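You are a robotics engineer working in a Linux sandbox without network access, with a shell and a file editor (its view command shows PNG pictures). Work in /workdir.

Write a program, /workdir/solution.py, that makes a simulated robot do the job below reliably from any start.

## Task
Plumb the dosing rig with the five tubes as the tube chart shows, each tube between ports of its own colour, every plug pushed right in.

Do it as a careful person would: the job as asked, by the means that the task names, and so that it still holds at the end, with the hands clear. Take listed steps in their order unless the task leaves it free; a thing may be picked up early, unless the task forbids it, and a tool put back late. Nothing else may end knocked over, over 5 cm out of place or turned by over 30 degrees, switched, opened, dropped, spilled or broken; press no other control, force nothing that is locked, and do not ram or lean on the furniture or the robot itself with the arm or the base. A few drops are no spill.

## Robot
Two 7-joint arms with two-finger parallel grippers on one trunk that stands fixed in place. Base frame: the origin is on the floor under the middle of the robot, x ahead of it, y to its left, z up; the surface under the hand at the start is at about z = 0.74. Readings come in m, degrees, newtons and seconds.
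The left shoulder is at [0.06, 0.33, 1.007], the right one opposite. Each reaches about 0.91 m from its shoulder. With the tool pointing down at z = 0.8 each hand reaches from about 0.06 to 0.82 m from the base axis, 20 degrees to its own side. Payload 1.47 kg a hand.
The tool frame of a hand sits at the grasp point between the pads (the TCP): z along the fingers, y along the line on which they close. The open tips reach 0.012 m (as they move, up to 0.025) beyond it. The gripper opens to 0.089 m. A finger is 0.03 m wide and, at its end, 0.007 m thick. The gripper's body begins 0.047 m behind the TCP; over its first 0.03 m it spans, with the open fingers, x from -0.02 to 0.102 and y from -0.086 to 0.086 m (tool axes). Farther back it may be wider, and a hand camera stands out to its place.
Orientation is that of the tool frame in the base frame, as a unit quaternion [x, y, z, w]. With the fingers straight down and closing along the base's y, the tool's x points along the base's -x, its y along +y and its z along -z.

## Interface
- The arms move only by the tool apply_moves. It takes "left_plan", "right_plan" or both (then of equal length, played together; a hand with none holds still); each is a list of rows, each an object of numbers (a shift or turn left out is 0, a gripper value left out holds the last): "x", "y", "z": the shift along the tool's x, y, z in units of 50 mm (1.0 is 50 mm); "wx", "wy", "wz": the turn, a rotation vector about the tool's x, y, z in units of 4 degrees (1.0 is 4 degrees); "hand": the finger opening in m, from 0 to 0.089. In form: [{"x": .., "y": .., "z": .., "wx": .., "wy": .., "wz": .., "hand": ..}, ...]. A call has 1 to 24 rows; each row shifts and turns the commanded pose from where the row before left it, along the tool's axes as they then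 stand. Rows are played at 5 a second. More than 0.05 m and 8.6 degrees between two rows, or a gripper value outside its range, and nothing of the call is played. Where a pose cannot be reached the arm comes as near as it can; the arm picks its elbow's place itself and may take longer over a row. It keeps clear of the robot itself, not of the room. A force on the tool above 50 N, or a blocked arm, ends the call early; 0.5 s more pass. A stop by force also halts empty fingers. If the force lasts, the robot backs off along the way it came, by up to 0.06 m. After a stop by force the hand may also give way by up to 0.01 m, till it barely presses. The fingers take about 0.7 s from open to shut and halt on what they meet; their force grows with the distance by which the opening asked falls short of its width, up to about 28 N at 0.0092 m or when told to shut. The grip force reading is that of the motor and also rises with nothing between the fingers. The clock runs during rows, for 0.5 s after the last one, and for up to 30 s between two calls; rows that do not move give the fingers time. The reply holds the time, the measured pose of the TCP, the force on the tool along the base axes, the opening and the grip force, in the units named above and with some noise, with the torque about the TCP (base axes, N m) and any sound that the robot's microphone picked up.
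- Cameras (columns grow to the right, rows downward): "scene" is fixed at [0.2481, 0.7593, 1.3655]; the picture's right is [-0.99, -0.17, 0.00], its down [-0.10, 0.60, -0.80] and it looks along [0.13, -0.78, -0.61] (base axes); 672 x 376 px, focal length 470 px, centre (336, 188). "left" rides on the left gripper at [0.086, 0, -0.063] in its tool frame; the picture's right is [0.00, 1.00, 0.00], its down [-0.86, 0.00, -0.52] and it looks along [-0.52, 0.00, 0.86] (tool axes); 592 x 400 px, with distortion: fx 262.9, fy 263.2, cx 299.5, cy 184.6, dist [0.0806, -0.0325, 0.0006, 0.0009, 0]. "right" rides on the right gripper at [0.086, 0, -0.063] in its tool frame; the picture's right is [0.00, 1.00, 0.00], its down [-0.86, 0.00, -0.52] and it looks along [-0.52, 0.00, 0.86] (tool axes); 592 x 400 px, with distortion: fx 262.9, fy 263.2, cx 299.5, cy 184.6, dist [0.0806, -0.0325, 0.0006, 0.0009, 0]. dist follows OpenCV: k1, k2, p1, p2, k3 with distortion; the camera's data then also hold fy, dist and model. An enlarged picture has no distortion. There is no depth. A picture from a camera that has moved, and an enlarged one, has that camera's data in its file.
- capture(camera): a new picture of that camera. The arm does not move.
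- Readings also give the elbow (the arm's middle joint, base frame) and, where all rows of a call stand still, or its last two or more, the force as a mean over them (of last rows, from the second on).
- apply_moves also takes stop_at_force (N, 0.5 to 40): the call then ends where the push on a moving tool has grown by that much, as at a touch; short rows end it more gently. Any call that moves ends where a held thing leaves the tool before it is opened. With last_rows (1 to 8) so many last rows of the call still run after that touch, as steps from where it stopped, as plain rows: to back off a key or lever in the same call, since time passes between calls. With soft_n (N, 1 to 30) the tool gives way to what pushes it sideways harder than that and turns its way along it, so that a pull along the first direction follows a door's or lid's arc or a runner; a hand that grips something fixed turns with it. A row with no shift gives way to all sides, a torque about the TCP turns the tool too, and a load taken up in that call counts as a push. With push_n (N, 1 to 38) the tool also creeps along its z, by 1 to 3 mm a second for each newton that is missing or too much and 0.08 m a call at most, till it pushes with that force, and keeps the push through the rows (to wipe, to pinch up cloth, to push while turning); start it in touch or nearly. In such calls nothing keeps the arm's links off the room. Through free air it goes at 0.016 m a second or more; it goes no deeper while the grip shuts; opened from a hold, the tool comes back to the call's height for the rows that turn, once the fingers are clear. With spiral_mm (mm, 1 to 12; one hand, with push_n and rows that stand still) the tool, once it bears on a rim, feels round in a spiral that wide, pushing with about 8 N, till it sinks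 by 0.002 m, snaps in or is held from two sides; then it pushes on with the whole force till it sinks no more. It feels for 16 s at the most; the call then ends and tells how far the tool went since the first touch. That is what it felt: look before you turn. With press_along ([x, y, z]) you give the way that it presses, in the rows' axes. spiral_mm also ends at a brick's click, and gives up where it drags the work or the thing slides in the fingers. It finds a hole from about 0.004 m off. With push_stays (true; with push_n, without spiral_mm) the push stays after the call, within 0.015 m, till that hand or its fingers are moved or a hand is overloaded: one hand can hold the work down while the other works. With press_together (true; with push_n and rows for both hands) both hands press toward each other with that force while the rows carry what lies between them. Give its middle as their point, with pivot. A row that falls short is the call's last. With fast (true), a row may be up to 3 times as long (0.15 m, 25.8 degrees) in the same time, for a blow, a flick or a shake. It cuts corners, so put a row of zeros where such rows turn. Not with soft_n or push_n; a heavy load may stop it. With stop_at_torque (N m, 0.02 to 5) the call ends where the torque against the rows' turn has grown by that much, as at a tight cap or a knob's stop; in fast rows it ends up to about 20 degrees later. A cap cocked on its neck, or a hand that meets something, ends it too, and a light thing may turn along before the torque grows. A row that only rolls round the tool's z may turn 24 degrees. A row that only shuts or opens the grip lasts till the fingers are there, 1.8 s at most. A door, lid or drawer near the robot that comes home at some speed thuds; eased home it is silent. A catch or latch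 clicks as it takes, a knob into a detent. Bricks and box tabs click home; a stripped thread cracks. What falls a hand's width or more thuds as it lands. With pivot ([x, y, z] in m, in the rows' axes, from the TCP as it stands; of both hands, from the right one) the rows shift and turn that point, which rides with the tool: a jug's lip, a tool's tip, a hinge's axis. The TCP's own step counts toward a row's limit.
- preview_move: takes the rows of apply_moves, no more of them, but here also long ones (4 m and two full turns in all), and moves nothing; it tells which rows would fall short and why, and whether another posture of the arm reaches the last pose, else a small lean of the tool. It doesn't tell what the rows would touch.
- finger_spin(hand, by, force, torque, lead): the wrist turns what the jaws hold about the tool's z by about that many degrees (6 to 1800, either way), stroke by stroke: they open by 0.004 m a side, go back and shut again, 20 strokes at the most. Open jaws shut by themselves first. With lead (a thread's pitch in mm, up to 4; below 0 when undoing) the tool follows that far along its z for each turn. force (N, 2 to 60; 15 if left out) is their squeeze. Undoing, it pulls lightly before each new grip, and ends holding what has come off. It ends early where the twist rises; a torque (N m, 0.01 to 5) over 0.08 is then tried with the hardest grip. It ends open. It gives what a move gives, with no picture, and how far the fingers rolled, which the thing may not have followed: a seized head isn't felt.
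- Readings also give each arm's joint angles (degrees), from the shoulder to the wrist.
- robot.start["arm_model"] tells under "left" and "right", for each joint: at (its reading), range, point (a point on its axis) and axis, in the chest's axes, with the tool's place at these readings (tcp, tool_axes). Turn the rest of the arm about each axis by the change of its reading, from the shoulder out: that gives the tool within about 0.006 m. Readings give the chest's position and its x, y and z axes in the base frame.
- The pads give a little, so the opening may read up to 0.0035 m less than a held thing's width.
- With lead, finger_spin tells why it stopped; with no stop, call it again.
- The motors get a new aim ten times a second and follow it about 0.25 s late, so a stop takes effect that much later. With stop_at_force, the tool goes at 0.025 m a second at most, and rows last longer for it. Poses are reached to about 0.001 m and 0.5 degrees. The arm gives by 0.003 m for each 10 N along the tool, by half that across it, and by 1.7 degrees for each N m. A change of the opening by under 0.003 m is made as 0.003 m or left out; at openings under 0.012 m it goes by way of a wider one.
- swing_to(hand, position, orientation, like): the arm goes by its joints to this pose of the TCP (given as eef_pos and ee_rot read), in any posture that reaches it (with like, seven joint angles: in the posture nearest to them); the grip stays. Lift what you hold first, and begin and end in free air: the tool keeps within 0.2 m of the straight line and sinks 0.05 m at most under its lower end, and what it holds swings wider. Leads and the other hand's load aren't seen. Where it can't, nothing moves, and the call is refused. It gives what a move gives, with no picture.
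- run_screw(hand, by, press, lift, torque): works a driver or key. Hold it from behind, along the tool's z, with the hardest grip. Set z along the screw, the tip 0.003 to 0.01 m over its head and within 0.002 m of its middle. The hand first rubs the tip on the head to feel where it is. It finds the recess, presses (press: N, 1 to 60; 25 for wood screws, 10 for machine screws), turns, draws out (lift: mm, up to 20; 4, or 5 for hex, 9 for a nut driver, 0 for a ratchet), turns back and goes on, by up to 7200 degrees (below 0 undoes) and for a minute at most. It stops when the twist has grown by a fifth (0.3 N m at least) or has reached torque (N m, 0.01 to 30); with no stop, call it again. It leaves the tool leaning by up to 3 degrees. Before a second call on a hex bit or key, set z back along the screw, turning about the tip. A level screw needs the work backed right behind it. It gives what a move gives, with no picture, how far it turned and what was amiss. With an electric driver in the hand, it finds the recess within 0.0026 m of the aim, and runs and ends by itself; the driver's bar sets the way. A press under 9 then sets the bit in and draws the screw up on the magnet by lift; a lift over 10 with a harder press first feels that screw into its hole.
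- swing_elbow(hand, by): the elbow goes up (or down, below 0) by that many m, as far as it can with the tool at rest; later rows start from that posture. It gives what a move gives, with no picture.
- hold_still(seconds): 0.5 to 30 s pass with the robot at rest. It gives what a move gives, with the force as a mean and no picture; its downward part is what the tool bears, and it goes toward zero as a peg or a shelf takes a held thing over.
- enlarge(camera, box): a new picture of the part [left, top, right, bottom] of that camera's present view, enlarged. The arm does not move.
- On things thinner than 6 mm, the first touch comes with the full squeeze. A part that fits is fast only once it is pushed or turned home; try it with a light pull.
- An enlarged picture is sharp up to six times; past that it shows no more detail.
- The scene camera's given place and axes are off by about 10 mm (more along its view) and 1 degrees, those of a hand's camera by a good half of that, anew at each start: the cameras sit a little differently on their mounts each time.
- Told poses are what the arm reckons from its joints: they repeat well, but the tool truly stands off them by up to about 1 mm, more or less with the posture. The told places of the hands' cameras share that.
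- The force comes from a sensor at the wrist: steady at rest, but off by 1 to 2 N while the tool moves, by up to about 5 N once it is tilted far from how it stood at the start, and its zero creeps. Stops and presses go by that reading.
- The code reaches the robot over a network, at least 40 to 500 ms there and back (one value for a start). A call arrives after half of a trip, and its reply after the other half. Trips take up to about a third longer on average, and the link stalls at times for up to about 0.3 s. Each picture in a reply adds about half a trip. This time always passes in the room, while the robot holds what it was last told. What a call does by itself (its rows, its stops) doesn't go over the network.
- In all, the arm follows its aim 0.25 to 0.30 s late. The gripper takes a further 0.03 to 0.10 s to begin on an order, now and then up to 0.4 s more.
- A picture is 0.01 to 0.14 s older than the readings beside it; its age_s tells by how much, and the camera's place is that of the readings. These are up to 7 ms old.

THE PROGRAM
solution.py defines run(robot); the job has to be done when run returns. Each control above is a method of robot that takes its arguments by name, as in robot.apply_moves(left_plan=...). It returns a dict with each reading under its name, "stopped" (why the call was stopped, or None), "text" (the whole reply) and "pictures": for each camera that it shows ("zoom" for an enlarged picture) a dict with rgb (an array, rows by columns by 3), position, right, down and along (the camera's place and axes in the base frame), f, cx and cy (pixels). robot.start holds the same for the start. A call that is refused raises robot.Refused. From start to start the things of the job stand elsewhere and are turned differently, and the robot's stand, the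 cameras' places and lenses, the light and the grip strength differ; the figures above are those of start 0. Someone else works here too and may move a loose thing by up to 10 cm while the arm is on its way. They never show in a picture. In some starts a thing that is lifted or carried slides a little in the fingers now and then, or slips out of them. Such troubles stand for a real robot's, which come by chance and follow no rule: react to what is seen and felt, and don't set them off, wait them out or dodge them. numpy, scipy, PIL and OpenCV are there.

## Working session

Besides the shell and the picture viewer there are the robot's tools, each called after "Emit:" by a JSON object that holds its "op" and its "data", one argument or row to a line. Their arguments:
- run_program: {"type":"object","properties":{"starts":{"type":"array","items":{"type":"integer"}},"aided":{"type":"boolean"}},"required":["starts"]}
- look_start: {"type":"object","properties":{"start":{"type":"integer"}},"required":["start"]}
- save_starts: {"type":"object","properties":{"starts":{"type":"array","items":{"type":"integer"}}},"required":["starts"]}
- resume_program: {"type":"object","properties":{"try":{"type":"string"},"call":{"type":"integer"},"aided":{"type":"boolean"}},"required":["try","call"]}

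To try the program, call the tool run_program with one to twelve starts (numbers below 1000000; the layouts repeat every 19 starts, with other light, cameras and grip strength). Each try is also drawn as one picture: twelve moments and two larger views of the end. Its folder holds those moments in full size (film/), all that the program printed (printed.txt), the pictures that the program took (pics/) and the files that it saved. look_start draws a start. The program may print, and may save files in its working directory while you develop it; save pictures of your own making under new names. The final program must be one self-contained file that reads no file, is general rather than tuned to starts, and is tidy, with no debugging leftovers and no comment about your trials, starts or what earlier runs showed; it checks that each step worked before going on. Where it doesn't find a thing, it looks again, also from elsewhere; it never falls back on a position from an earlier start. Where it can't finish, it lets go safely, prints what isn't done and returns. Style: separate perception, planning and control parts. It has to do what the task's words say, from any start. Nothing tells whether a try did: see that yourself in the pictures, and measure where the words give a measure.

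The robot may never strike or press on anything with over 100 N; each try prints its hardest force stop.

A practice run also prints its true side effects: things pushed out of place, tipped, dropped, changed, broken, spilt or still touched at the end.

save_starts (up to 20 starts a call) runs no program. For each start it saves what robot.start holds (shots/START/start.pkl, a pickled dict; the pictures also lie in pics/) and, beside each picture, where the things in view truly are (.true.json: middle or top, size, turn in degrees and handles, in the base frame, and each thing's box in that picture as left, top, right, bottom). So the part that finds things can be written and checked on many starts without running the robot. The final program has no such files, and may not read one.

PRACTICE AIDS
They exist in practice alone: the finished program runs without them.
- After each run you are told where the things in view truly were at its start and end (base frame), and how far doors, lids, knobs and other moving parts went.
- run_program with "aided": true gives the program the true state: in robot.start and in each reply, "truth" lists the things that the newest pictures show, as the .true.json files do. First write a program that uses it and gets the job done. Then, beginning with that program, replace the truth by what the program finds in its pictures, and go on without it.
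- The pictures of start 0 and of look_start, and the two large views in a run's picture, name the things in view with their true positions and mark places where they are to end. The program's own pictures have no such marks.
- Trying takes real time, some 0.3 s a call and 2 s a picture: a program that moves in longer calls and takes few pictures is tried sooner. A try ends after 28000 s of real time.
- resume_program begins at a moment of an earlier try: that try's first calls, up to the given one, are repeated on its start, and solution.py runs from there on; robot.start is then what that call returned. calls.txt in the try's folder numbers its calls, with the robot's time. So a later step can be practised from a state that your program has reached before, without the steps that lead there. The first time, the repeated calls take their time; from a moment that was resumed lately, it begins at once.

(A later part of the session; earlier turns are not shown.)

```bash
cd /workdir && cat src/p2b.py
```

```text
# ---------------------------------------------------------------------------- grips

NOSE_GAP = 0.003                # how far the body's front face stands out past the fingers
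HOVER = 0.028                   # a carry ends with the spigot's tip this far above the port
APPROACH = 0.055                # length of the straight approach to a grip
LIFT = 0.025
RELEASE = 0.026                 # opening with which the fingers leave a seated plug


def frame(axis, side):
    """Axes with the first along `axis` and the second toward `side`."""
    side = unit(side - np.dot(side, axis) * axis)
    return np.array([axis, side, np.cross(axis, side)]).T


def intended_hold(colour, slant, depth):
    """A plug in the tool frame, `slant` off the fingers, whose tips reach `depth` past its axis."""
    axis = np.array([-np.sin(slant), 0.0, np.cos(slant)])
    side = np.array([-np.cos(slant), 0.0, -np.sin(slant)])
    along = np.array([-FINGER_HALF, 0.0, FINGER_TIP]) @ axis - (BODY_HALF - NOSE_GAP)
    aside = np.array([FINGER_HALF, 0.0, FINGER_TIP]) @ side + depth
    return Plug(colour, along * axis + aside * side, axis)


def tool_pose(hold, centre, plug_frame):
    """The tool pose at which a held plug has some place and frame (axis, side of the hand)."""
    axes = plug_frame @ frame(hold.axis, -UP).T
    return centre - axes @ hold.centre, axes


def slant_for(port):
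    """Over a low port the hand must lean more, for the wrist to clear the bench."""
    return np.radians(80 if PORT_PLACE[port, 2] < 0.05 else 84)


@dataclass
class Grip:
    """A way to take a plug."""
    hold: Plug
    plug_frame: np.ndarray
    position: np.ndarray
    axes: np.ndarray
    slant: float
    opening: float
    shortfall: float                # how much sooner than wished the bench stops the fingers
    cost: float = 0.0


def make_grip(plug, side, slant, opening):
    """The grip from one side of a plug, as deep as the bench allows."""
    plug_frame, depth = frame(plug.axis, side), 0.007 + 0.03 * np.cos(slant)
    position, axes = tool_pose(intended_hold(plug.colour, slant, depth), plug.centre, plug_frame)
    tips = position + np.vstack([finger_outline(opening), finger_outline(2 * BODY_RADIUS)]) @ axes.T
    shortfall = max(0.0, TABLE_Z + 0.001 - tips[:, 2].min()) / max(plug_frame[2, 1], 0.05)
    hold = intended_hold(plug.colour, slant, depth - shortfall)
    return Grip(hold, plug_frame, *tool_pose(hold, plug.centre, plug_frame), slant, opening, shortfall)


def plan_grips(room, plug, slant):
    """The ways to grip a plug without meeting anything else, best first."""
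    upper = frame(plug.axis, UP if np.hypot(*plug.axis[:2]) > 0.2 else room.rig.direction((-1.0, 0.0, 0.0)))[:, 1]
    bodies = room.bodies(but=[plug])
    tubes = room.tubes
    if plug.tube is not None:
        tubes = tubes[cdist(tubes, plug.tube[:10]).min(1) > 1e-6]
    tubes = tubes[np.linalg.norm(tubes - plug.centre, axis=1) < 0.2]
    grips = []
    for roll, lean in itertools.product(np.radians([0, -15, 15, -30, 30, -50, 50, -75, 75]), (slant, np.radians(70))):
        options = []
        for opening in (0.034, 0.024):
            grip = make_grip(plug, turn(plug.axis * roll) @ upper, lean, opening)
            skin = grip.position + hand_outline(opening) @ grip.axes.T
            room_for_body = room.solid_distance(grip.position + body_outline(opening) @ grip.axes.T).min()
            if (min(room.rig.distance(skin).min(), room_for_body) < 0.002
                    or grip.shortfall > (0.0075 if roll == 0 and lean == slant else 0.0035)):
                continue
            shut = grip.position + finger_outline(2 * BODY_RADIUS) @ grip.axes.T
            swept = np.vstack([skin, shut] + [skin - back * grip.axes[:, 2] for back in (0.02, 0.04)])
            grip.cost = (0.3 * abs(roll) + 80 * grip.shortfall + 0.5 * (opening < 0.03) + 1.0 * (lean != slant)
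                         + 300 * max(0.0, 0.008 - room_for_body)
                         + min(8.0, 800 * max(0.0, 0.004 + BODY_RADIUS - segment_distance(swept, bodies).min())))
            if len(tubes):
                weights = np.where(np.linalg.norm(tubes - plug.centre, axis=1) < 0.04, 900, 250)
                grip.cost += (weights * np.clip(0.005 + TUBE_RADIUS - cdist(swept, tubes).min(0), 0, None)).max()
            options.append(grip)
        grips += sorted(options, key=lambda grip: grip.cost)[:1]
    return sorted(grips, key=lambda grip: grip.cost)


# ---------------------------------------------------------------------------- carries

HANG = 0.32                     # height of a level plug at which the tube's other plug hangs free
SPAN = 0.19                     # distance from a port at which the other plug comes to rest

# Shapes of a carry: bulge to the front, the stretch of the way on which the hand rolls round
# the plug, the stretch on which it tips the plug upright, and a cost. A tube follows the roll
# of an upright plug, so rolling early keeps its other end from swinging toward the rig.
CARRY_STYLES = ((0.10, (0.0, 0.6), (0.5, 1.0), 0.0), (0.05, (0.2, 0.8), (0.6, 1.0), 0.1),
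                (0.05, (0.0, 0.9), (0.2, 1.0), 0.5), (0.05, (0.4, 1.0), (0.5, 1.0), 0.8),
                (0.12, (0.0, 1.0), (0.0, 1.0), 1.0))
LEVEL_SEEDS = np.radians([(j1, 25, j3, 125, side * j5, j6, side * j7)
                          for j1, j3 in ((60, 0), (-10, 0), (30, 50), (30, -50)) for side in (1, -1)
                          for j5, j6, j7 in ((-110, 65, 150), (-110, 65, -150), (40, -50, 30), (40, -50, -30))])


def curve(guides, count):
    """Points along the cubic Bezier curve of four guide points."""
    s = np.linspace(0, 1, count)[:, None]
    return np.c_[(1 - s) ** 3, 3 * s * (1 - s) ** 2, 3 * s ** 2 * (1 - s), s ** 3] @ np.array(guides)


def toward_mate(port):
    return np.sign(PORT_PLACE[MATE[port], 1] - PORT_PLACE[port, 1])


def plan_landing(room, plug, port):
    """Where a tube's free end should touch down and come to rest when `plug` goes to a port."""
    rig = room.rig
    others = [other for other in room.plugs if other not in (plug, plug.partner)]
    tubes = np.vstack([MAST] + [other.tube for other in others if other.tube is not None])
    options = []
    for x in (-0.095, -0.11, -0.125, -0.14):
        sideways = np.sqrt(SPAN ** 2 - (x - PORT_PLACE[port, 0]) ** 2)
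        rest, down = (rig.place((x + ahead, np.clip(PORT_PLACE[port, 1] + toward_mate(port) * y, -0.39, 0.30), 0.0))
                      for ahead, y in ((0.0, sideways), (-0.015, sideways + 0.05)))
        track = np.linspace(rest, down, 5)
        cost = (60 * max(0.0, 0.035 - segment_distance(track, room.bodies(but=[plug, plug.partner])).min())
                + 50 * max(0.0, 0.02 - np.linalg.norm(tubes - rest, axis=1).min()) + 8 * abs(x + 0.11))
        options.append((cost, down, rest))
    return min(options, key=lambda option: option[0])


def peel_path(rig, plug, plug_frame, port, down):
    """Places and frames of a plug that is lifted, so that its tube peels off the bench without
    dragging, and is brought to where its other end hangs over a touchdown place."""
    start = plug.centre + LIFT * UP
    back = ((plug.partner.centre if plug.partner else plug.at(-0.3)) - plug.centre) * [1, 1, 0]
    top = rig.local(plug.centre + 0.7 * back)
    top = rig.place((np.clip(top[0], -0.17, -0.11), top[1], HANG))
    axis = unit((rig.port(port) - down) * [1, 1, 0])
    places = np.vstack([curve([start, start + 0.15 * UP, top - 0.4 * back - 0.03 * UP, top], 5)[:-1],
                        np.linspace(top, down + 0.02 * axis + HANG * UP, 6)])
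    share = np.clip(np.linspace(-0.3, 1, len(places)), 0, 1)[:, None]
    return places, turn(share * turn_of(frame(axis, UP) @ plug_frame.T)) @ plug_frame


def carry_path(rig, start, plug_frame, port, front, style, count=11):
    """Places and frames of a plug from some place to upright over a port."""
    bulge, rolls, tips, _ = style
    end = rig.port(port) + (SPIGOT_END + HOVER) * UP
    leave = rig.local(start)
    if leave[2] > HANG - 0.05:
        leave += (0.0, 0.5 * (PORT_PLACE[port, 1] - leave[1]), -0.06)
    else:
        leave = (min(leave[0], -0.10), leave[1], leave[2] + 0.06)
    places = curve([start, rig.place(leave), end + bulge * front + 0.03 * UP, end], count)
    roll, tip = (np.interp(np.linspace(0, 1, count), stretch, (0, 1))[:, None] for stretch in (rolls, tips))
    axis = plug_frame[:, 0]
    tipping = unit(np.cross(axis, -UP)) * angle_between(axis, -UP)
    rolling = turn_of((turn(tipping) @ plug_frame).T @ frame(-UP, front))
    return places, turn(tip * tipping) @ plug_frame @ turn(roll * rolling)


@dataclass
class Transfer:
    """How one plug gets from the bench into its port."""
    hand: str
    plug: Plug
    port: int
    grip: Grip
    front: np.ndarray               # level direction from the port toward the hand
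    above: np.ndarray               # posture from which the grip is approached
    carry: np.ndarray               # postures from the lift to above the port
    arch: np.ndarray                # where the tube is expected to run afterwards
    cost: float


def seat_postures(room, hand, hold, port):
    """(front, posture, cost) of the distinct ways in which an arm can seat a plug in a port."""
    arm, rig = room.arms[hand], room.rig
    azimuths = np.radians([0, -12, 12, -24, 24, -36, 36, -50, 50])
    fronts = np.array([rig.direction((-np.cos(a), np.sin(a), 0.0)) for a in azimuths])
    positions, axes = tool_pose(hold, rig.port(port) + BODY_HALF * UP, np.array([frame(-UP, f) for f in fronts]))
    which = np.repeat(np.arange(len(fronts)), len(LEVEL_SEEDS))
    q, reached = arm.solve(positions[which], axes[which], np.tile(LEVEL_SEEDS, (len(fronts), 1)), 36, 0.3)
    skin = positions[:, None] + hand_outline(RELEASE) @ axes.transpose(0, 2, 1)
    beside = segment_distance(skin, room.standing(but=port)).min((1, 2)) - BODY_RADIUS
    gap = room.arm_clearance(hand, q, PARKED)
    cost = (0.5 * arm.strain(q)[0] + 50 * np.clip(0.025 - gap, 0, None)
            + (np.abs(azimuths) + 200 * np.clip(0.009 - beside, 0, None))[which])
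    good = reached & (gap > 0.004) & ((room.solid_distance(skin[:, 80:]).min(1) > 0.002) & (beside > 0.003))[which]
    found = []
    for k in np.flatnonzero(good)[np.argsort(cost[good])]:
        if all(which[k] != which[j] or np.abs(q[k] - q[j]).max() > 0.6 for j in found):
            found.append(k)
    return [(fronts[which[k]], q[k], cost[k]) for k in found[:24]]


def follow_backward(room, hand, positions, axes, q):
    """Postures along paths of tool poses (path, step) that end near `q`, and the paths' costs."""
    arm = room.arms[hand]
    postures, cost = np.zeros(positions.shape[:2] + (7,)), np.zeros(len(q))
    alive = np.arange(len(q))
    for step in reversed(range(positions.shape[1])):
        if len(alive):
            found, reached = arm.solve(positions[alive, step], axes[alive, step], q, 7, 0.15)
            gap = room.arm_clearance(hand, found, PARKED)
            good = reached & (gap > 0.004) & (np.abs(found - q).max(1) < 0.8)
            postures[alive, step] = found
            cost[alive] += (0.4 if step == 1 else 0.05) * (arm.strain(found)[0] + 100 * np.clip(0.025 - gap, 0, None))
            cost[alive[~good]] = np.inf
            alive, q = alive[good], found[good]
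    return postures, cost


def plan_transfer(room, hand, plug, port, grip):
    """The best way for a hand to bring a gripped plug to a port, or None.

    Postures at the port are followed backward to the grip, so the arm needs no flip on the way.
    """
    rig = room.rig
    options = list(itertools.product(seat_postures(room, hand, grip.hold, port), CARRY_STYLES))
    if not options:
        return None
    tail = rig.port(port) + (BODY_HALF - COLLAR_END) * UP
    first_end = plug.partner is None or plug.partner.port is None
    if first_end:
        _, down, rest = plan_landing(room, plug, port)
        lead = peel_path(rig, plug, grip.plug_frame, port, down)
        arch = curve([tail, tail + 0.1 * UP, 0.7 * rest + 0.3 * tail + 0.06 * UP, rest], 40)
    else:
        lead = (plug.centre + LIFT * UP)[None], grip.plug_frame[None]
        arch = curve([tail, tail + 0.14 * UP, plug.partner.at(-0.16), plug.partner.at(COLLAR_END)], 40)
    positions, axes = [], []
    for (front, _, _), style in options:
        places, frames = carry_path(rig, lead[0][-1], lead[1][-1], port, front, style)
        places, frames = tool_pose(grip.hold, np.vstack([lead[0][:-1], places]), np.vstack([lead[1][:-1], frames]))
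        positions.append([grip.position - APPROACH * grip.axes[:, 2], grip.position, *places])
        axes.append([grip.axes, grip.axes, *frames])
    positions, axes = np.array(positions), np.array(axes)
    postures, cost = follow_backward(room, hand, positions, axes, np.array([seat[1] for seat, _ in options]))
    cost += [seat[2] + style[3] * (1.0 if first_end else 0.2) + grip.cost for seat, style in options]

    bodies = room.bodies(but=[plug, plug.partner] if first_end else [plug])
    raised = np.vstack([MAST] + [other.tube[other.tube[:, 2] > TABLE_Z + 0.03] for other in room.plugs
                                 if other.tube is not None and other not in (plug, plug.partner)])
    best = None
    for k in np.argsort(cost)[:16]:
        if best is not None and cost[k] > best.cost or not np.isfinite(cost[k]):
            break
        skin = positions[k, 2:, None] + hand_outline(0.015)[::2] @ axes[k, 2:].transpose(0, 2, 1)
        if room.solid_distance(skin).min() > 0.006:
            total = (cost[k] + min(4.0, 300 * max(0.0, 0.008 + BODY_RADIUS - segment_distance(skin, bodies).min()))
                     + 80 * max(0.0, 0.015 - cdist(skin[-8:].reshape(-1, 3), raised).min())
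                     + 80 * max(0.0, 0.025 - cdist(skin[-1] - 0.04 * UP, arch[14:]).min()))
            if best is None or total < best.cost:
                best = Transfer(hand, plug, port, grip, options[k][0][0], postures[k, 0], postures[k, 2:], arch,
                                float(total))
    return best


def plan_seat(room, hand, hold, place, front, q):
    """The tool pose that has a held plug home in the port at `place`, or None.

    The plug may lean a little if the arm, now at `q`, could not bring it quite upright.
    """
    aside = np.cross(UP, front)
    for lean in np.radians([0, 2.5, -2.5, 5, -5]):
        plug_frame = turn(lean * aside) @ frame(-UP, front)
        tip = place - (SPIGOT_END - BODY_HALF) * UP
        position, axes = tool_pose(hold, tip - SPIGOT_END * plug_frame[:, 0], plug_frame)
        posture, reached = room.arms[hand].solve(position[None], axes[None], q[None], 15)
        body = position + body_outline(2 * BODY_RADIUS) @ axes.T
        if reached[0] and room.arm_clearance(hand, posture, PARKED)[0] > -0.002 and room.solid_distance(body).min() > 0:
            return position, axes
    return None


def plan_press(room, port):
    """(hand, posture to approach from, grip) for taking hold of a plug that stands in a port, or None."""
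    plug = next(plug for plug in room.plugs if plug.port == port)
    options = []
    for hand in HANDS:
        for front, q, cost in seat_postures(room, hand, intended_hold(plug.colour, slant_for(port), 0.009), port):
            grip = make_grip(plug, front, slant_for(port), RELEASE)
            start = grip.position - APPROACH * grip.axes[:, 2] + LIFT * UP
            posture, reached = room.arms[hand].solve(start[None], grip.axes[None], q[None], 15, 0.15)
            if reached[0] and room.arm_clearance(hand, posture, PARKED)[0] > 0.004:
                options.append((cost + 0.5 * room.arms[hand].strain(posture)[0][0], hand, posture[0], grip))
    return min(options, key=lambda option: option[0])[1:] if options else None


def thin_out(arm, postures):
    """As few of a path's postures as keep the tool close to it when going by the joints."""
    tcp, tool = arm.frames(postures)[:2]
    kept = [0]
    while kept[-1] < len(postures) - 1:
        first = kept[-1]
        for last in range(min(first + 5, len(postures) - 1), first, -1):
            between = arm.frames(np.linspace(postures[first], postures[last], 25))
            off = (np.linalg.norm(between[0][:, None] - tcp[first:last], axis=-1)
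                   + 0.06 * np.linalg.norm(between[1][:, None] - tool[first:last], axis=(-2, -1)))
            if (off.min(0) < np.where(tcp[first:last, 2] > TABLE_Z + 0.22, 0.035, 0.018)).all():
                break
        kept.append(last)
    return postures[kept[1:]]


# ---------------------------------------------------------------------------- what to do next

def tangle_cost(plug):
    """How much a tube is weighed down by others; those near the gripped end are lifted the most."""
    if plug.covered is None:
        return 4.0
    places = np.flatnonzero(plug.covered)
    return 0.0 if not len(places) else 2.0 + 2.5 * (1 - places[0] / len(plug.covered))


def open_moves(room):
    """(cost, plug, port) of the moves that would bring the job on. Half-done tubes come first."""
    filled = {plug.port for plug in room.plugs}
    moves = []
    for plug in room.plugs:
        if plug.port is not None:
            continue
        if plug.partner and plug.partner.port is not None:
            if MATE[plug.partner.port] not in filled:
                moves.append((-20.0, plug, MATE[plug.partner.port]))
            continue
        waiting = any(other.colour == plug.colour and other.port is not None and other.partner is None
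                      and MATE[other.port] not in filled for other in room.plugs)
        for port in range(len(PORTS)):
            if PORT_COLOUR[port] == plug.colour and not {port, MATE[port]} & filled and (plug.partner or not waiting):
                crowding, down, _ = plan_landing(room, plug, port)
                turning = angle_between(plug.axis * [1, 1, 0], (room.rig.port(port) - down) * [1, 1, 0])
                moves.append((tangle_cost(plug) + 0.8 * turning + crowding, plug, port))
    return moves


def choose_transfer(room, mishaps):
    """The most promising next transfer, or None. `mishaps` are transfers that went wrong before."""
    def wariness(plug, port, grip, hand=None):
        return sum(1.0 + 1.5 * (angle_between(old.grip.plug_frame[:, 1], grip.plug_frame[:, 1]) < 0.15)
                   + 0.7 * (old.port == port) + 0.7 * (old.hand == hand) for old in mishaps
                   if old.plug.colour == plug.colour and np.linalg.norm(old.plug.centre - plug.centre) < 0.012)

    grips, leads = {}, []
    for cost, plug, port in open_moves(room):
        key = plug, slant_for(port)
        if key not in grips:
            grips[key] = plan_grips(room, *key)
        leads += [(cost + wariness(plug, port, grip, hand), hand, plug, port, grip)
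                  for grip, hand in itertools.product(grips[key][:8], HANDS)]
    best_cost, best = np.inf, None
    for tried, (cost, hand, plug, port, grip) in enumerate(sorted(leads, key=lambda lead: lead[0] + lead[4].cost)):
        if best is not None and (cost + grip.cost + 0.8 > best_cost or tried >= 24):
            break
        transfer = plan_transfer(room, hand, plug, port, grip)
        if transfer is not None and cost + transfer.cost < best_cost:
            best_cost, best = cost + transfer.cost, transfer
    return best
```

```bash
cd /workdir && cat src/p3.py src/p3b.py src/p4.py dev/notes.py
```

```text
# ======================================================================================
# Control
# ======================================================================================

class Setback(Exception):
    """A step did not work out; the job goes on from a fresh look."""


def plan_row(shift, spin):
    """The row of apply_moves for a shift and a rotation vector in the tool's axes."""
    return dict(zip(("x", "y", "z", "wx", "wy", "wz"), map(float, np.r_[shift / 0.05, np.degrees(spin) / 4])))


class Hands:
    """The robot's two arms and their cameras, with the latest readings."""

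    def __init__(self, robot):
        self.robot = robot
        self.reading = robot.start
        self.arms = {hand: Arm(robot.start, hand) for hand in HANDS}
        self.room = Room(self.arms)
        self.gains = dict.fromkeys(HANDS, 1.0)
        self.gains = {hand: colour_gains(self.view(hand, robot.start["pictures"][hand])) for hand in HANDS}

    def call(self, name, **arguments):
        try:
            self.reading = getattr(self.robot, name)(**arguments)
        except self.robot.Refused as refusal:
            raise Setback(f"{name} refused: {refusal}") from None
        return self.reading

    def pose(self, hand):
        return (np.array(self.reading[hand + "_eef_pos"], float),
                Rotation.from_quat(self.reading[hand + "_ee_rot"]).as_matrix())

    def joints(self, hand):
        return np.radians(self.reading[hand + "_joint angles"])

    def opening(self, hand):
        return float(self.reading[hand + "_opening"])

    def force(self, hand):
        return np.array(self.reading[hand + "_wrist_force"], float)

    def load(self, hand):
        """Force and torque on the tool, as two rows."""
        return np.array([self.force(hand), self.reading[hand + "_ft_torque"]], float)

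    def heard(self, sound):
        return any(line.startswith("heard") and sound in line for line in self.reading["text"].splitlines())

    def view(self, hand, picture):
        mount = self.room.rig.mounts[hand] if self.room.rig else np.zeros(6)
        return View(picture, hand, self.opening(hand), self.gains[hand], mount)

    def look(self, hand):
        return self.view(hand, self.robot.capture(camera=hand)["pictures"][hand])

    def zoom(self, hand, point, reach):
        """An enlarged picture of what lies within some reach of a point."""
        position, axes = self.pose(hand)
        right, down, along = (axes @ CAMERA_AXES).T
        whole = self.view(hand, dict(self.robot.start["pictures"][hand], position=position + axes @ CAMERA_PLACE,
                                     right=right, down=down, along=along))
        size = np.array([whole.width, whole.height])
        half = size * min(0.49, reach / whole.pixel_size(point) / whole.height)
        middle = np.clip(whole.project(point), half, size - half)
        box = [int(v) for v in (*(middle - half), *(middle + half))]
        return self.view(hand, self.robot.enlarge(camera=hand, box=box)["pictures"]["zoom"])

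    def grip(self, hand, opening):
        if abs(self.opening(hand) - opening) > 0.002:
            self.call("apply_moves", **{hand + "_plan": [{"hand": float(opening)}]})

    def slide(self, hand, position, axes=None, step=0.02, opening=None, **options):
        """Move the tool in a straight line. Returns why it stopped early, or None."""
        start, start_axes = self.pose(hand)
        spin = np.zeros(3) if axes is None else turn_of(start_axes.T @ axes)
        shift = position - start
        count = int(max(1, np.ceil(np.linalg.norm(shift) / step), np.ceil(np.linalg.norm(spin) / 0.09)))
        rows = []
        for k in range(count):
            rows.append(plan_row((start_axes @ turn(spin * k / count)).T @ shift / count, spin / count))
        if opening is not None:
            rows[0]["hand"] = float(opening)
        for first in range(0, count, 24):
            stopped = self.call("apply_moves", **{hand + "_plan": rows[first:first + 24]}, **options)["stopped"]
            if stopped:
                return stopped
        return None

    def nudge(self, hand, shift, spin, pivot):
        """Shift the commanded pose and turn it about a point, then rest so that the load reads true."""
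        position, axes = self.pose(hand)
        self.call("apply_moves", **{hand + "_plan": [plan_row(shift @ axes, spin @ axes), {}, {}]},
                  pivot=((pivot - position) @ axes).tolist())

    def swing(self, hand, q, splits=2):
        """Go by the joints to a posture, in shorter hops if the robot will not do it in one."""
        tcp, tool = (part[0] for part in self.arms[hand].frames(q[None])[:2])
        try:
            self.call("swing_to", hand=hand, position=tcp.tolist(), like=np.degrees(q).tolist(),
                      orientation=Rotation.from_matrix(tool).as_quat().tolist())
        except Setback:
            if splits:
                self.swing(hand, (self.joints(hand) + q) / 2, splits - 1)
                self.swing(hand, q, splits - 1)
                return
            self.slide(hand, tcp, tool)
        if np.linalg.norm(self.pose(hand)[0] - tcp) > 0.015:
            raise Setback(f"the {hand} arm fell short: {self.reading['stopped']}")

    def travel(self, hand, q):
        """Bring an empty hand to a posture along a free route; the other arm makes way if need be."""
        if np.abs(q - self.joints(hand)).max() < 0.06:
            return
        other = other_hand(hand)
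        route = plan_route(self.room, hand, self.joints(hand), q, self.joints(other), self.opening(hand))
        if route is None and not self.parked(other) and not is_parked(q):
            self.park(other)
            route = plan_route(self.room, hand, self.joints(hand), q, self.joints(other), self.opening(hand))
        if route is None:
            raise Setback(f"no free route for the {hand} arm")
        for posture in route:
            self.swing(hand, posture)

    def withdraw(self, hand):
        """Take an empty hand back and up, if it is down among things."""
        position, axes = self.pose(hand)
        if position[2] < TABLE_Z + 0.16:
            self.slide(hand, position - 0.02 * axes[:, 2] + 0.07 * UP, stop_at_force=12)

    def parked(self, hand):
        return is_parked(self.joints(hand))

    def park(self, hand):
        """Fold an arm away to its own side, out of the other's way."""
        if not self.parked(hand):
            self.travel(hand, np.r_[PARKED[:6], np.clip(self.joints(hand)[6], -2.5, 2.5)])

    def point_camera(self, hand, eye, target, picture_down):
        """Bring a hand's camera to a place; it may be rolled if that suits the arm."""
        poses = [(*camera_pose(eye, target, turn(UP * roll) @ picture_down), 0.7 * abs(roll))
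                 for roll in (0.0, -0.35, 0.35, -0.8, 0.8)]
        q = plan_posture(self.room, hand, poses, self.joints(hand), PARKED, self.opening(hand))
        if q is None:
            raise Setback(f"the {hand} camera cannot get to {np.round(eye, 2)}")
        if self.room.arm_clearance(hand, q[None], self.joints(other_hand(hand)))[0] < 0.015:
            self.park(other_hand(hand))
        self.travel(hand, q)


# ---------------------------------------------------------------------------- handling a plug

SQUEEZE = 0.004                 # an opening to ask for that gives the hardest grip on a plug
HARDEST_PUSH = 34.0             # N
HOME_DEPTH = SPIGOT_END - BODY_HALF
PROUD = 0.0025                  # a plug that stands higher than this in its port is not home


def holds_plug(hands, hand):
    return 0.0105 < hands.opening(hand) < 0.0175


def take(hands, hand, plug, grip):
    """From the start of the approach, find a plug closely and grip it. Returns the grip made."""
    views = []
    for distance in (APPROACH, 0.024):
        hands.slide(hand, grip.position - distance * grip.axes[:, 2], grip.axes, opening=grip.opening)
        views.append(hands.zoom(hand, plug.centre, 0.038))
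        spread = pose_spread(0.0025 * np.eye(3), 0.1 * np.array(across(plug.axis)))
        plug = search_plug(views, plug, spread * (1.0 if len(views) == 1 else 0.6))
        if plug.match < 0.35:
            raise Setback(f"the {plug.colour} plug is not where it was seen")
        grip = make_grip(plug, grip.plug_frame[:, 1], grip.slant, grip.opening)
    ahead = grip.axes[:, 2]
    hands.slide(hand, grip.position - 0.016 * ahead, grip.axes)
    touched = hands.slide(hand, grip.position + (0.004 if grip.shortfall > 0.001 else 0.0) * ahead, grip.axes,
                          step=0.003, stop_at_force=3)
    position = hands.pose(hand)[0]
    if touched and (grip.position - position) @ ahead > 0.003:
        hands.slide(hand, position - 0.03 * ahead)
        raise Setback(f"the fingers met something beside the {plug.colour} plug")
    if touched:
        hands.slide(hand, position - 0.001 * ahead)
    hands.grip(hand, SQUEEZE)
    if not holds_plug(hands, hand):
        hands.grip(hand, grip.opening)
        hands.slide(hand, position - 0.03 * ahead)
        raise Setback(f"the fingers did not close squarely on the {plug.colour} plug")
    return grip


def measure_hold(hands, hand, hold):
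    """A close picture of the plug in a hand, and the plug's pose in the tool frame."""
    position, axes = hands.pose(hand)
    guess = Plug(hold.colour, position + axes @ hold.centre, axes @ hold.axis)
    view = hands.zoom(hand, guess.at(0.012), 0.036)
    plug = measure_held(view, guess, axes)
    if plug.match < 0.33:
        raise Setback(f"the {hold.colour} plug does not show between the fingers")
    return view, Plug(hold.colour, (plug.centre - position) @ axes, plug.axis @ axes, plug.match)


def carry(hands, hand, postures):
    for q in postures:
        try:
            hands.swing(hand, q)
        finally:
            if not holds_plug(hands, hand):
                raise Setback("the plug slipped out of the fingers")
        if np.linalg.norm(hands.force(hand)) > 8.0:
            raise Setback("the tube is caught")


def aim(hands, hand, hold, port, front):
    """Bring a held plug just above a port by sight. Returns the hold and the tool pose for home."""
    place = hands.room.rig.port(port)
    for height in (0.013, 0.006):
        view, hold = measure_hold(hands, hand, hold)
        ring = measure_ring(view, port, place, 0.004)
        place = place if ring is None else ring
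        home = plan_seat(hands.room, hand, hold, place, front, hands.joints(hand))
        if home is None:
            raise Setback(f"the {hold.colour} plug has turned too far in the fingers")
        hands.slide(hand, home[0] + (HOME_DEPTH + height) * UP, home[1], step=0.01)
    return hold, home


def free_load(hands, hand):
    """What the wrist reads while the hand touches nothing."""
    hands.call("hold_still", seconds=0.5)
    return hands.load(hand)


def push_home(hands, hand, port, tare):
    """Push a plug that has entered its port until it snaps in or the force is spent.

    Side forces and bending would wedge the spigot in its bore, so the hand yields to both.
    """
    bore = hands.room.rig.port(port) - 0.003 * UP
    level = np.array([1.0, 1.0, 0.0])
    for _ in range(16):
        force, torque = hands.load(hand) - tare
        if hands.heard("snap") or force[2] > HARDEST_PUSH:
            return
        bending = torque + np.cross(hands.pose(hand)[0] - bore, force)
        hands.nudge(hand, 0.0003 * force * level - (0.004 if force[2] < 4 else 0.002) * UP,
                    np.clip(0.07 * bending * level, -0.02, 0.02), bore)


def insert(hands, hand, hold, port, front):
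    """Put a held plug into a port, feeling for the hole if the spigot meets the rim."""
    for spiral in (5, 7, 9):
        hold, (home, axes) = aim(hands, hand, hold, port, front)
        tare = free_load(hands, hand)
        hands.slide(hand, home + (HOME_DEPTH - 0.005) * UP, axes, step=0.002, stop_at_force=2.5)
        down = hands.pose(hand)[1].T @ -UP
        hands.call("apply_moves", **{hand + "_plan": [{}] * 3}, push_n=10, spiral_mm=spiral, press_along=down.tolist())
        position = hands.pose(hand)[0]
        if not holds_plug(hands, hand):
            raise Setback("the plug slipped out of the fingers")
        if position[2] - home[2] < HOME_DEPTH - 0.004:
            push_home(hands, hand, port, tare)
            return
        hands.slide(hand, position + (HOVER - 0.004) * UP, step=0.01)
    raise Setback(f"the plug did not find its way into {PORT_NAME[port]}")


def check_port(hands, hand, port):
    """Note from a close picture whether a plug stands in a port, and how far out."""
    rig, gaps = hands.room.rig, hands.room.gaps
    gap = measure_gap(hands.zoom(hand, rig.port(port) + 0.018 * UP, 0.036), rig, port)
    gaps.pop(port, None)
    if gap is not None:
        gaps[port] = gap
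    print("   gap", port, gap)


def let_go(hands, hand, port):
    """Leave a plug in its port and check from close by that it is home."""
    hands.grip(hand, RELEASE)
    position, axes = hands.pose(hand)
    hands.slide(hand, position - 0.03 * axes[:, 2] + 0.003 * UP, step=0.01)
    check_port(hands, hand, port)


def press_again(hands, port):
    """Take a fresh hold of a plug that stands out of its port and push it home."""
    press = plan_press(hands.room, port)
    if press is None:
        raise Setback(f"neither hand gets at the plug in {PORT_NAME[port]}")
    hand, start, grip = press
    hands.park(other_hand(hand))
    hands.grip(hand, grip.opening)
    hands.travel(hand, start)
    try:
        hands.slide(hand, grip.position - 0.03 * grip.axes[:, 2], grip.axes)
        if hands.slide(hand, grip.position, grip.axes, step=0.004, stop_at_force=5):
            raise Setback(f"the fingers met something beside {PORT_NAME[port]}")
        tare = free_load(hands, hand)
        hands.grip(hand, SQUEEZE)
        if holds_plug(hands, hand):
            push_home(hands, hand, port, tare)
    finally:
        let_go(hands, hand, port)
        hands.withdraw(hand)


def put_back(hands, hand, postures):
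    """Carry a plug back along the way it came and lay it down."""
    carry(hands, hand, thin_out(hands.arms[hand], postures[::-1]))
    hands.slide(hand, hands.pose(hand)[0] - LIFT * UP, step=0.004, stop_at_force=3)


def run_transfer(hands, transfer):
    hand, room, arm = transfer.hand, hands.room, hands.arms[transfer.hand]
    hands.park(other_hand(hand))
    hands.grip(hand, transfer.grip.opening)
    hands.travel(hand, transfer.above)
    grip = take(hands, hand, transfer.plug, transfer.grip)
    try:
        hands.slide(hand, hands.pose(hand)[0] + LIFT * UP, step=0.01)
        carry(hands, hand, thin_out(arm, transfer.carry))
        insert(hands, hand, grip.hold, transfer.port, transfer.front)
    except Setback:
        if holds_plug(hands, hand):
            here = np.argmin(np.linalg.norm(transfer.carry - hands.joints(hand), axis=1))
            put_back(hands, hand, np.vstack([transfer.carry[:here + 1], hands.joints(hand)]))
        raise
    room.show([plug for plug in room.plugs if plug not in (transfer.plug, transfer.plug.partner)])
    room.tubes = np.vstack([room.tubes, transfer.arch])
    let_go(hands, hand, transfer.port)


# ======================================================================================
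# The job
# ======================================================================================

# Camera stations as (eye, target, the picture's down) in the rig's frame, for the left hand;
# the right hand's are mirrored about the middle of the row.
CALIBRATION_STATIONS = (
    ((-0.08, 0.10, 0.27), (0.02, 0.06, 0.05), (1.0, 0.0, 0.0)),
    ((-0.03, -0.02, 0.26), (-0.02, 0.12, 0.05), (0.0, 1.0, 0.0)),
    ((0.02, 0.08, 0.26), (-0.05, 0.08, 0.05), (-1.0, 0.0, 0.0)),
    ((-0.03, 0.20, 0.26), (-0.02, 0.08, 0.05), (0.0, -1.0, 0.0)),
)
SURVEY_STATIONS = (
    ((-0.02, 0.13, 0.38), (-0.13, 0.13, 0.0), (-1.0, 0.0, 0.0)),
    ((-0.19, 0.16, 0.37), (-0.12, 0.15, 0.0), (1.0, 0.0, 0.0)),
)
PORT_GROUPS = (("left", (0, 1, 2)), ("left", (3, 4, 5)), ("right", (6, 7, 8, 9)))


def tour(hands, hand, stations):
    """(posture, picture) from those of some stations that a hand can get to."""
    rig, stops = hands.room.rig, []
    mirror, middle = np.array([1.0, SIDE[hand], 1.0]), np.array([0.0, -0.04, 0.0])
    for eye, target, picture_down in stations:
        try:
            hands.point_camera(hand, rig.place(middle + mirror * eye), rig.place(middle + mirror * target),
                               rig.direction(mirror * picture_down))
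            stops.append((hands.joints(hand), hands.look(hand)))
        except Setback as setback:
            print("a view was left out:", setback)
    return stops


def find_rig(hands):
    """Find the rig, then view it with each hand turned several ways to calibrate the cameras.

    Returns the postures and pictures of the first survey.
    """
    views = [hands.view(hand, hands.robot.start["pictures"][hand]) for hand in HANDS]
    rig = calibrate(views)
    for x, hand in itertools.product((0.52, 0.62, 0.42), HANDS):
        if rig is None:
            hands.point_camera(hand, np.array([x - 0.12, 0.1 * SIDE[hand], 1.10]), np.array([x, 0.0, 0.79]),
                               np.array([1.0, 0.0, 0.0]))
            views.append(hands.look(hand))
            rig = calibrate(views)
    if rig is None:
        raise Setback("the rig is not in sight")
    hands.room.rig, stops = rig, []
    for hand in HANDS:
        hands.park(other_hand(hand))
        views += [view for _, view in tour(hands, hand, CALIBRATION_STATIONS)]
        stops += tour(hands, hand, SURVEY_STATIONS)
    hands.room.rig = calibrate(views + [view for _, view in stops]) or rig
    return stops


def survey_again(hands, stops):
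    """New pictures from the postures of the first survey, whose corrections they take over."""
    views = []
    for hand in sorted(HANDS, key=hands.parked):
        hands.park(other_hand(hand))
        own = [(q, view) for q, view in stops if view.hand == hand]
        for q, first in sorted(own, key=lambda stop: np.abs(stop[0] - hands.joints(hand)).max()):
            hands.travel(hand, q)
            hands.grip(hand, WIDE_OPEN)
            views.append(hands.look(hand))
            views[-1].set_mount(first.mount)
    return views


def inspect(hands, ports):
    """Look closely at some ports from the front."""
    rig = hands.room.rig
    for hand, group in PORT_GROUPS:
        if set(group) & set(ports):
            middle = PORT_PLACE[list(group)].mean(0)
            hands.point_camera(hand, rig.place(middle + (-0.22, 0.0, 0.16)), rig.place(middle + (-0.02, 0.0, 0.0)),
                               rig.direction((1.0, 0.0, 0.0)))
            for port in sorted(set(group) & set(ports)):
                check_port(hands, hand, port)


def run(robot):
    hands = Hands(robot)
    room, mishaps = hands.room, []
    stops = find_rig(hands)
    views = [view for _, view in stops]
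    for _ in range(MOST_TRANSFERS):
        doubtful = [port for port in range(len(PORTS)) if shows_filled(views, room.rig, port) != (port in room.gaps)]
        room.show(survey_plugs(views, room.rig, room.gaps))
        if doubtful or len(room.gaps) == len(PORTS):
            print("inspect", doubtful)
            inspect(hands, doubtful if len(room.gaps) < len(PORTS) else range(len(PORTS)))
            room.show(survey_plugs(views, room.rig, room.gaps))
        note_survey(hands, views)
        proud = [port for port, gap in room.gaps.items() if gap > PROUD]
        if proud:
            print("press", proud)
            try:
                press_again(hands, proud[0])
            except Setback as setback:
                print("setback:", setback)
        else:
            transfer = choose_transfer(room, mishaps)
            if transfer is None:
                break
            note_transfer(hands, transfer)
            try:
                run_transfer(hands, transfer)
            except Setback as setback:
                print("setback:", setback)
                mishaps.append(transfer)
                hands.grip(transfer.hand, 0.034)
            hands.withdraw(transfer.hand)
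        views = survey_again(hands, stops)
    for hand in HANDS:
        hands.park(hand)
    print("gaps", {p: round(g * 1000, 1) for p, g in sorted(room.gaps.items())})

MOST_TRANSFERS=15
def _last_truth():
    seen={}
    for e in LOG[-4:]:
        for t in e['truth'] or []:
            if t['name'].endswith('tube plug'): seen[t['name'],tuple(np.round(t['centre'],2))]=t
    return list(seen.values())
def note_survey(hands,views):
    rig=hands.room.rig; P=hands.room.plugs; T=_last_truth()
    SURVEYS.append(dict(rig=(rig.pose,rig.mounts),gains=hands.gains,gaps=dict(hands.room.gaps),ids=[v.log_id for v in views],mounts=[v.mount for v in views]))
    print('SURVEY',len(SURVEYS)-1,[v.log_id for v in views],'n',len(P),'in',sorted(p.port for p in P if p.port is not None),file=SPY.trace)
    for p in P:
        ts=[t for t in T if t['name'].startswith(p.colour)]
        d=min([np.array(t['centre'])-p.at(0.003) for t in ts],key=np.linalg.norm)*1e3 if ts else np.zeros(3)
        print('     ',p.colour[:4],rig.local(p.centre).round(3),p.axis.round(2),'m%.2f'%p.match,'err',d.round(0),'port',p.port,'->',P.index(p.partner) if p.partner else None,'%.2f'%getattr(p,'score',0),file=SPY.trace)
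def note_transfer(hands,T):
    rig=hands.room.rig
    s='%s %s %s dip %d -> %d cost %.1f grip %.1f sl %d az %d'%(T.hand[0],T.plug.colour[0],rig.local(T.plug.centre).round(2),np.degrees(np.arcsin(-T.plug.axis[2])),T.port,T.cost,T.grip.cost,np.degrees(T.grip.slant).round(),np.degrees(np.arcsin(T.front[1])).round())
    print('TRANSFER',s,file=SPY.trace,flush=True)
```

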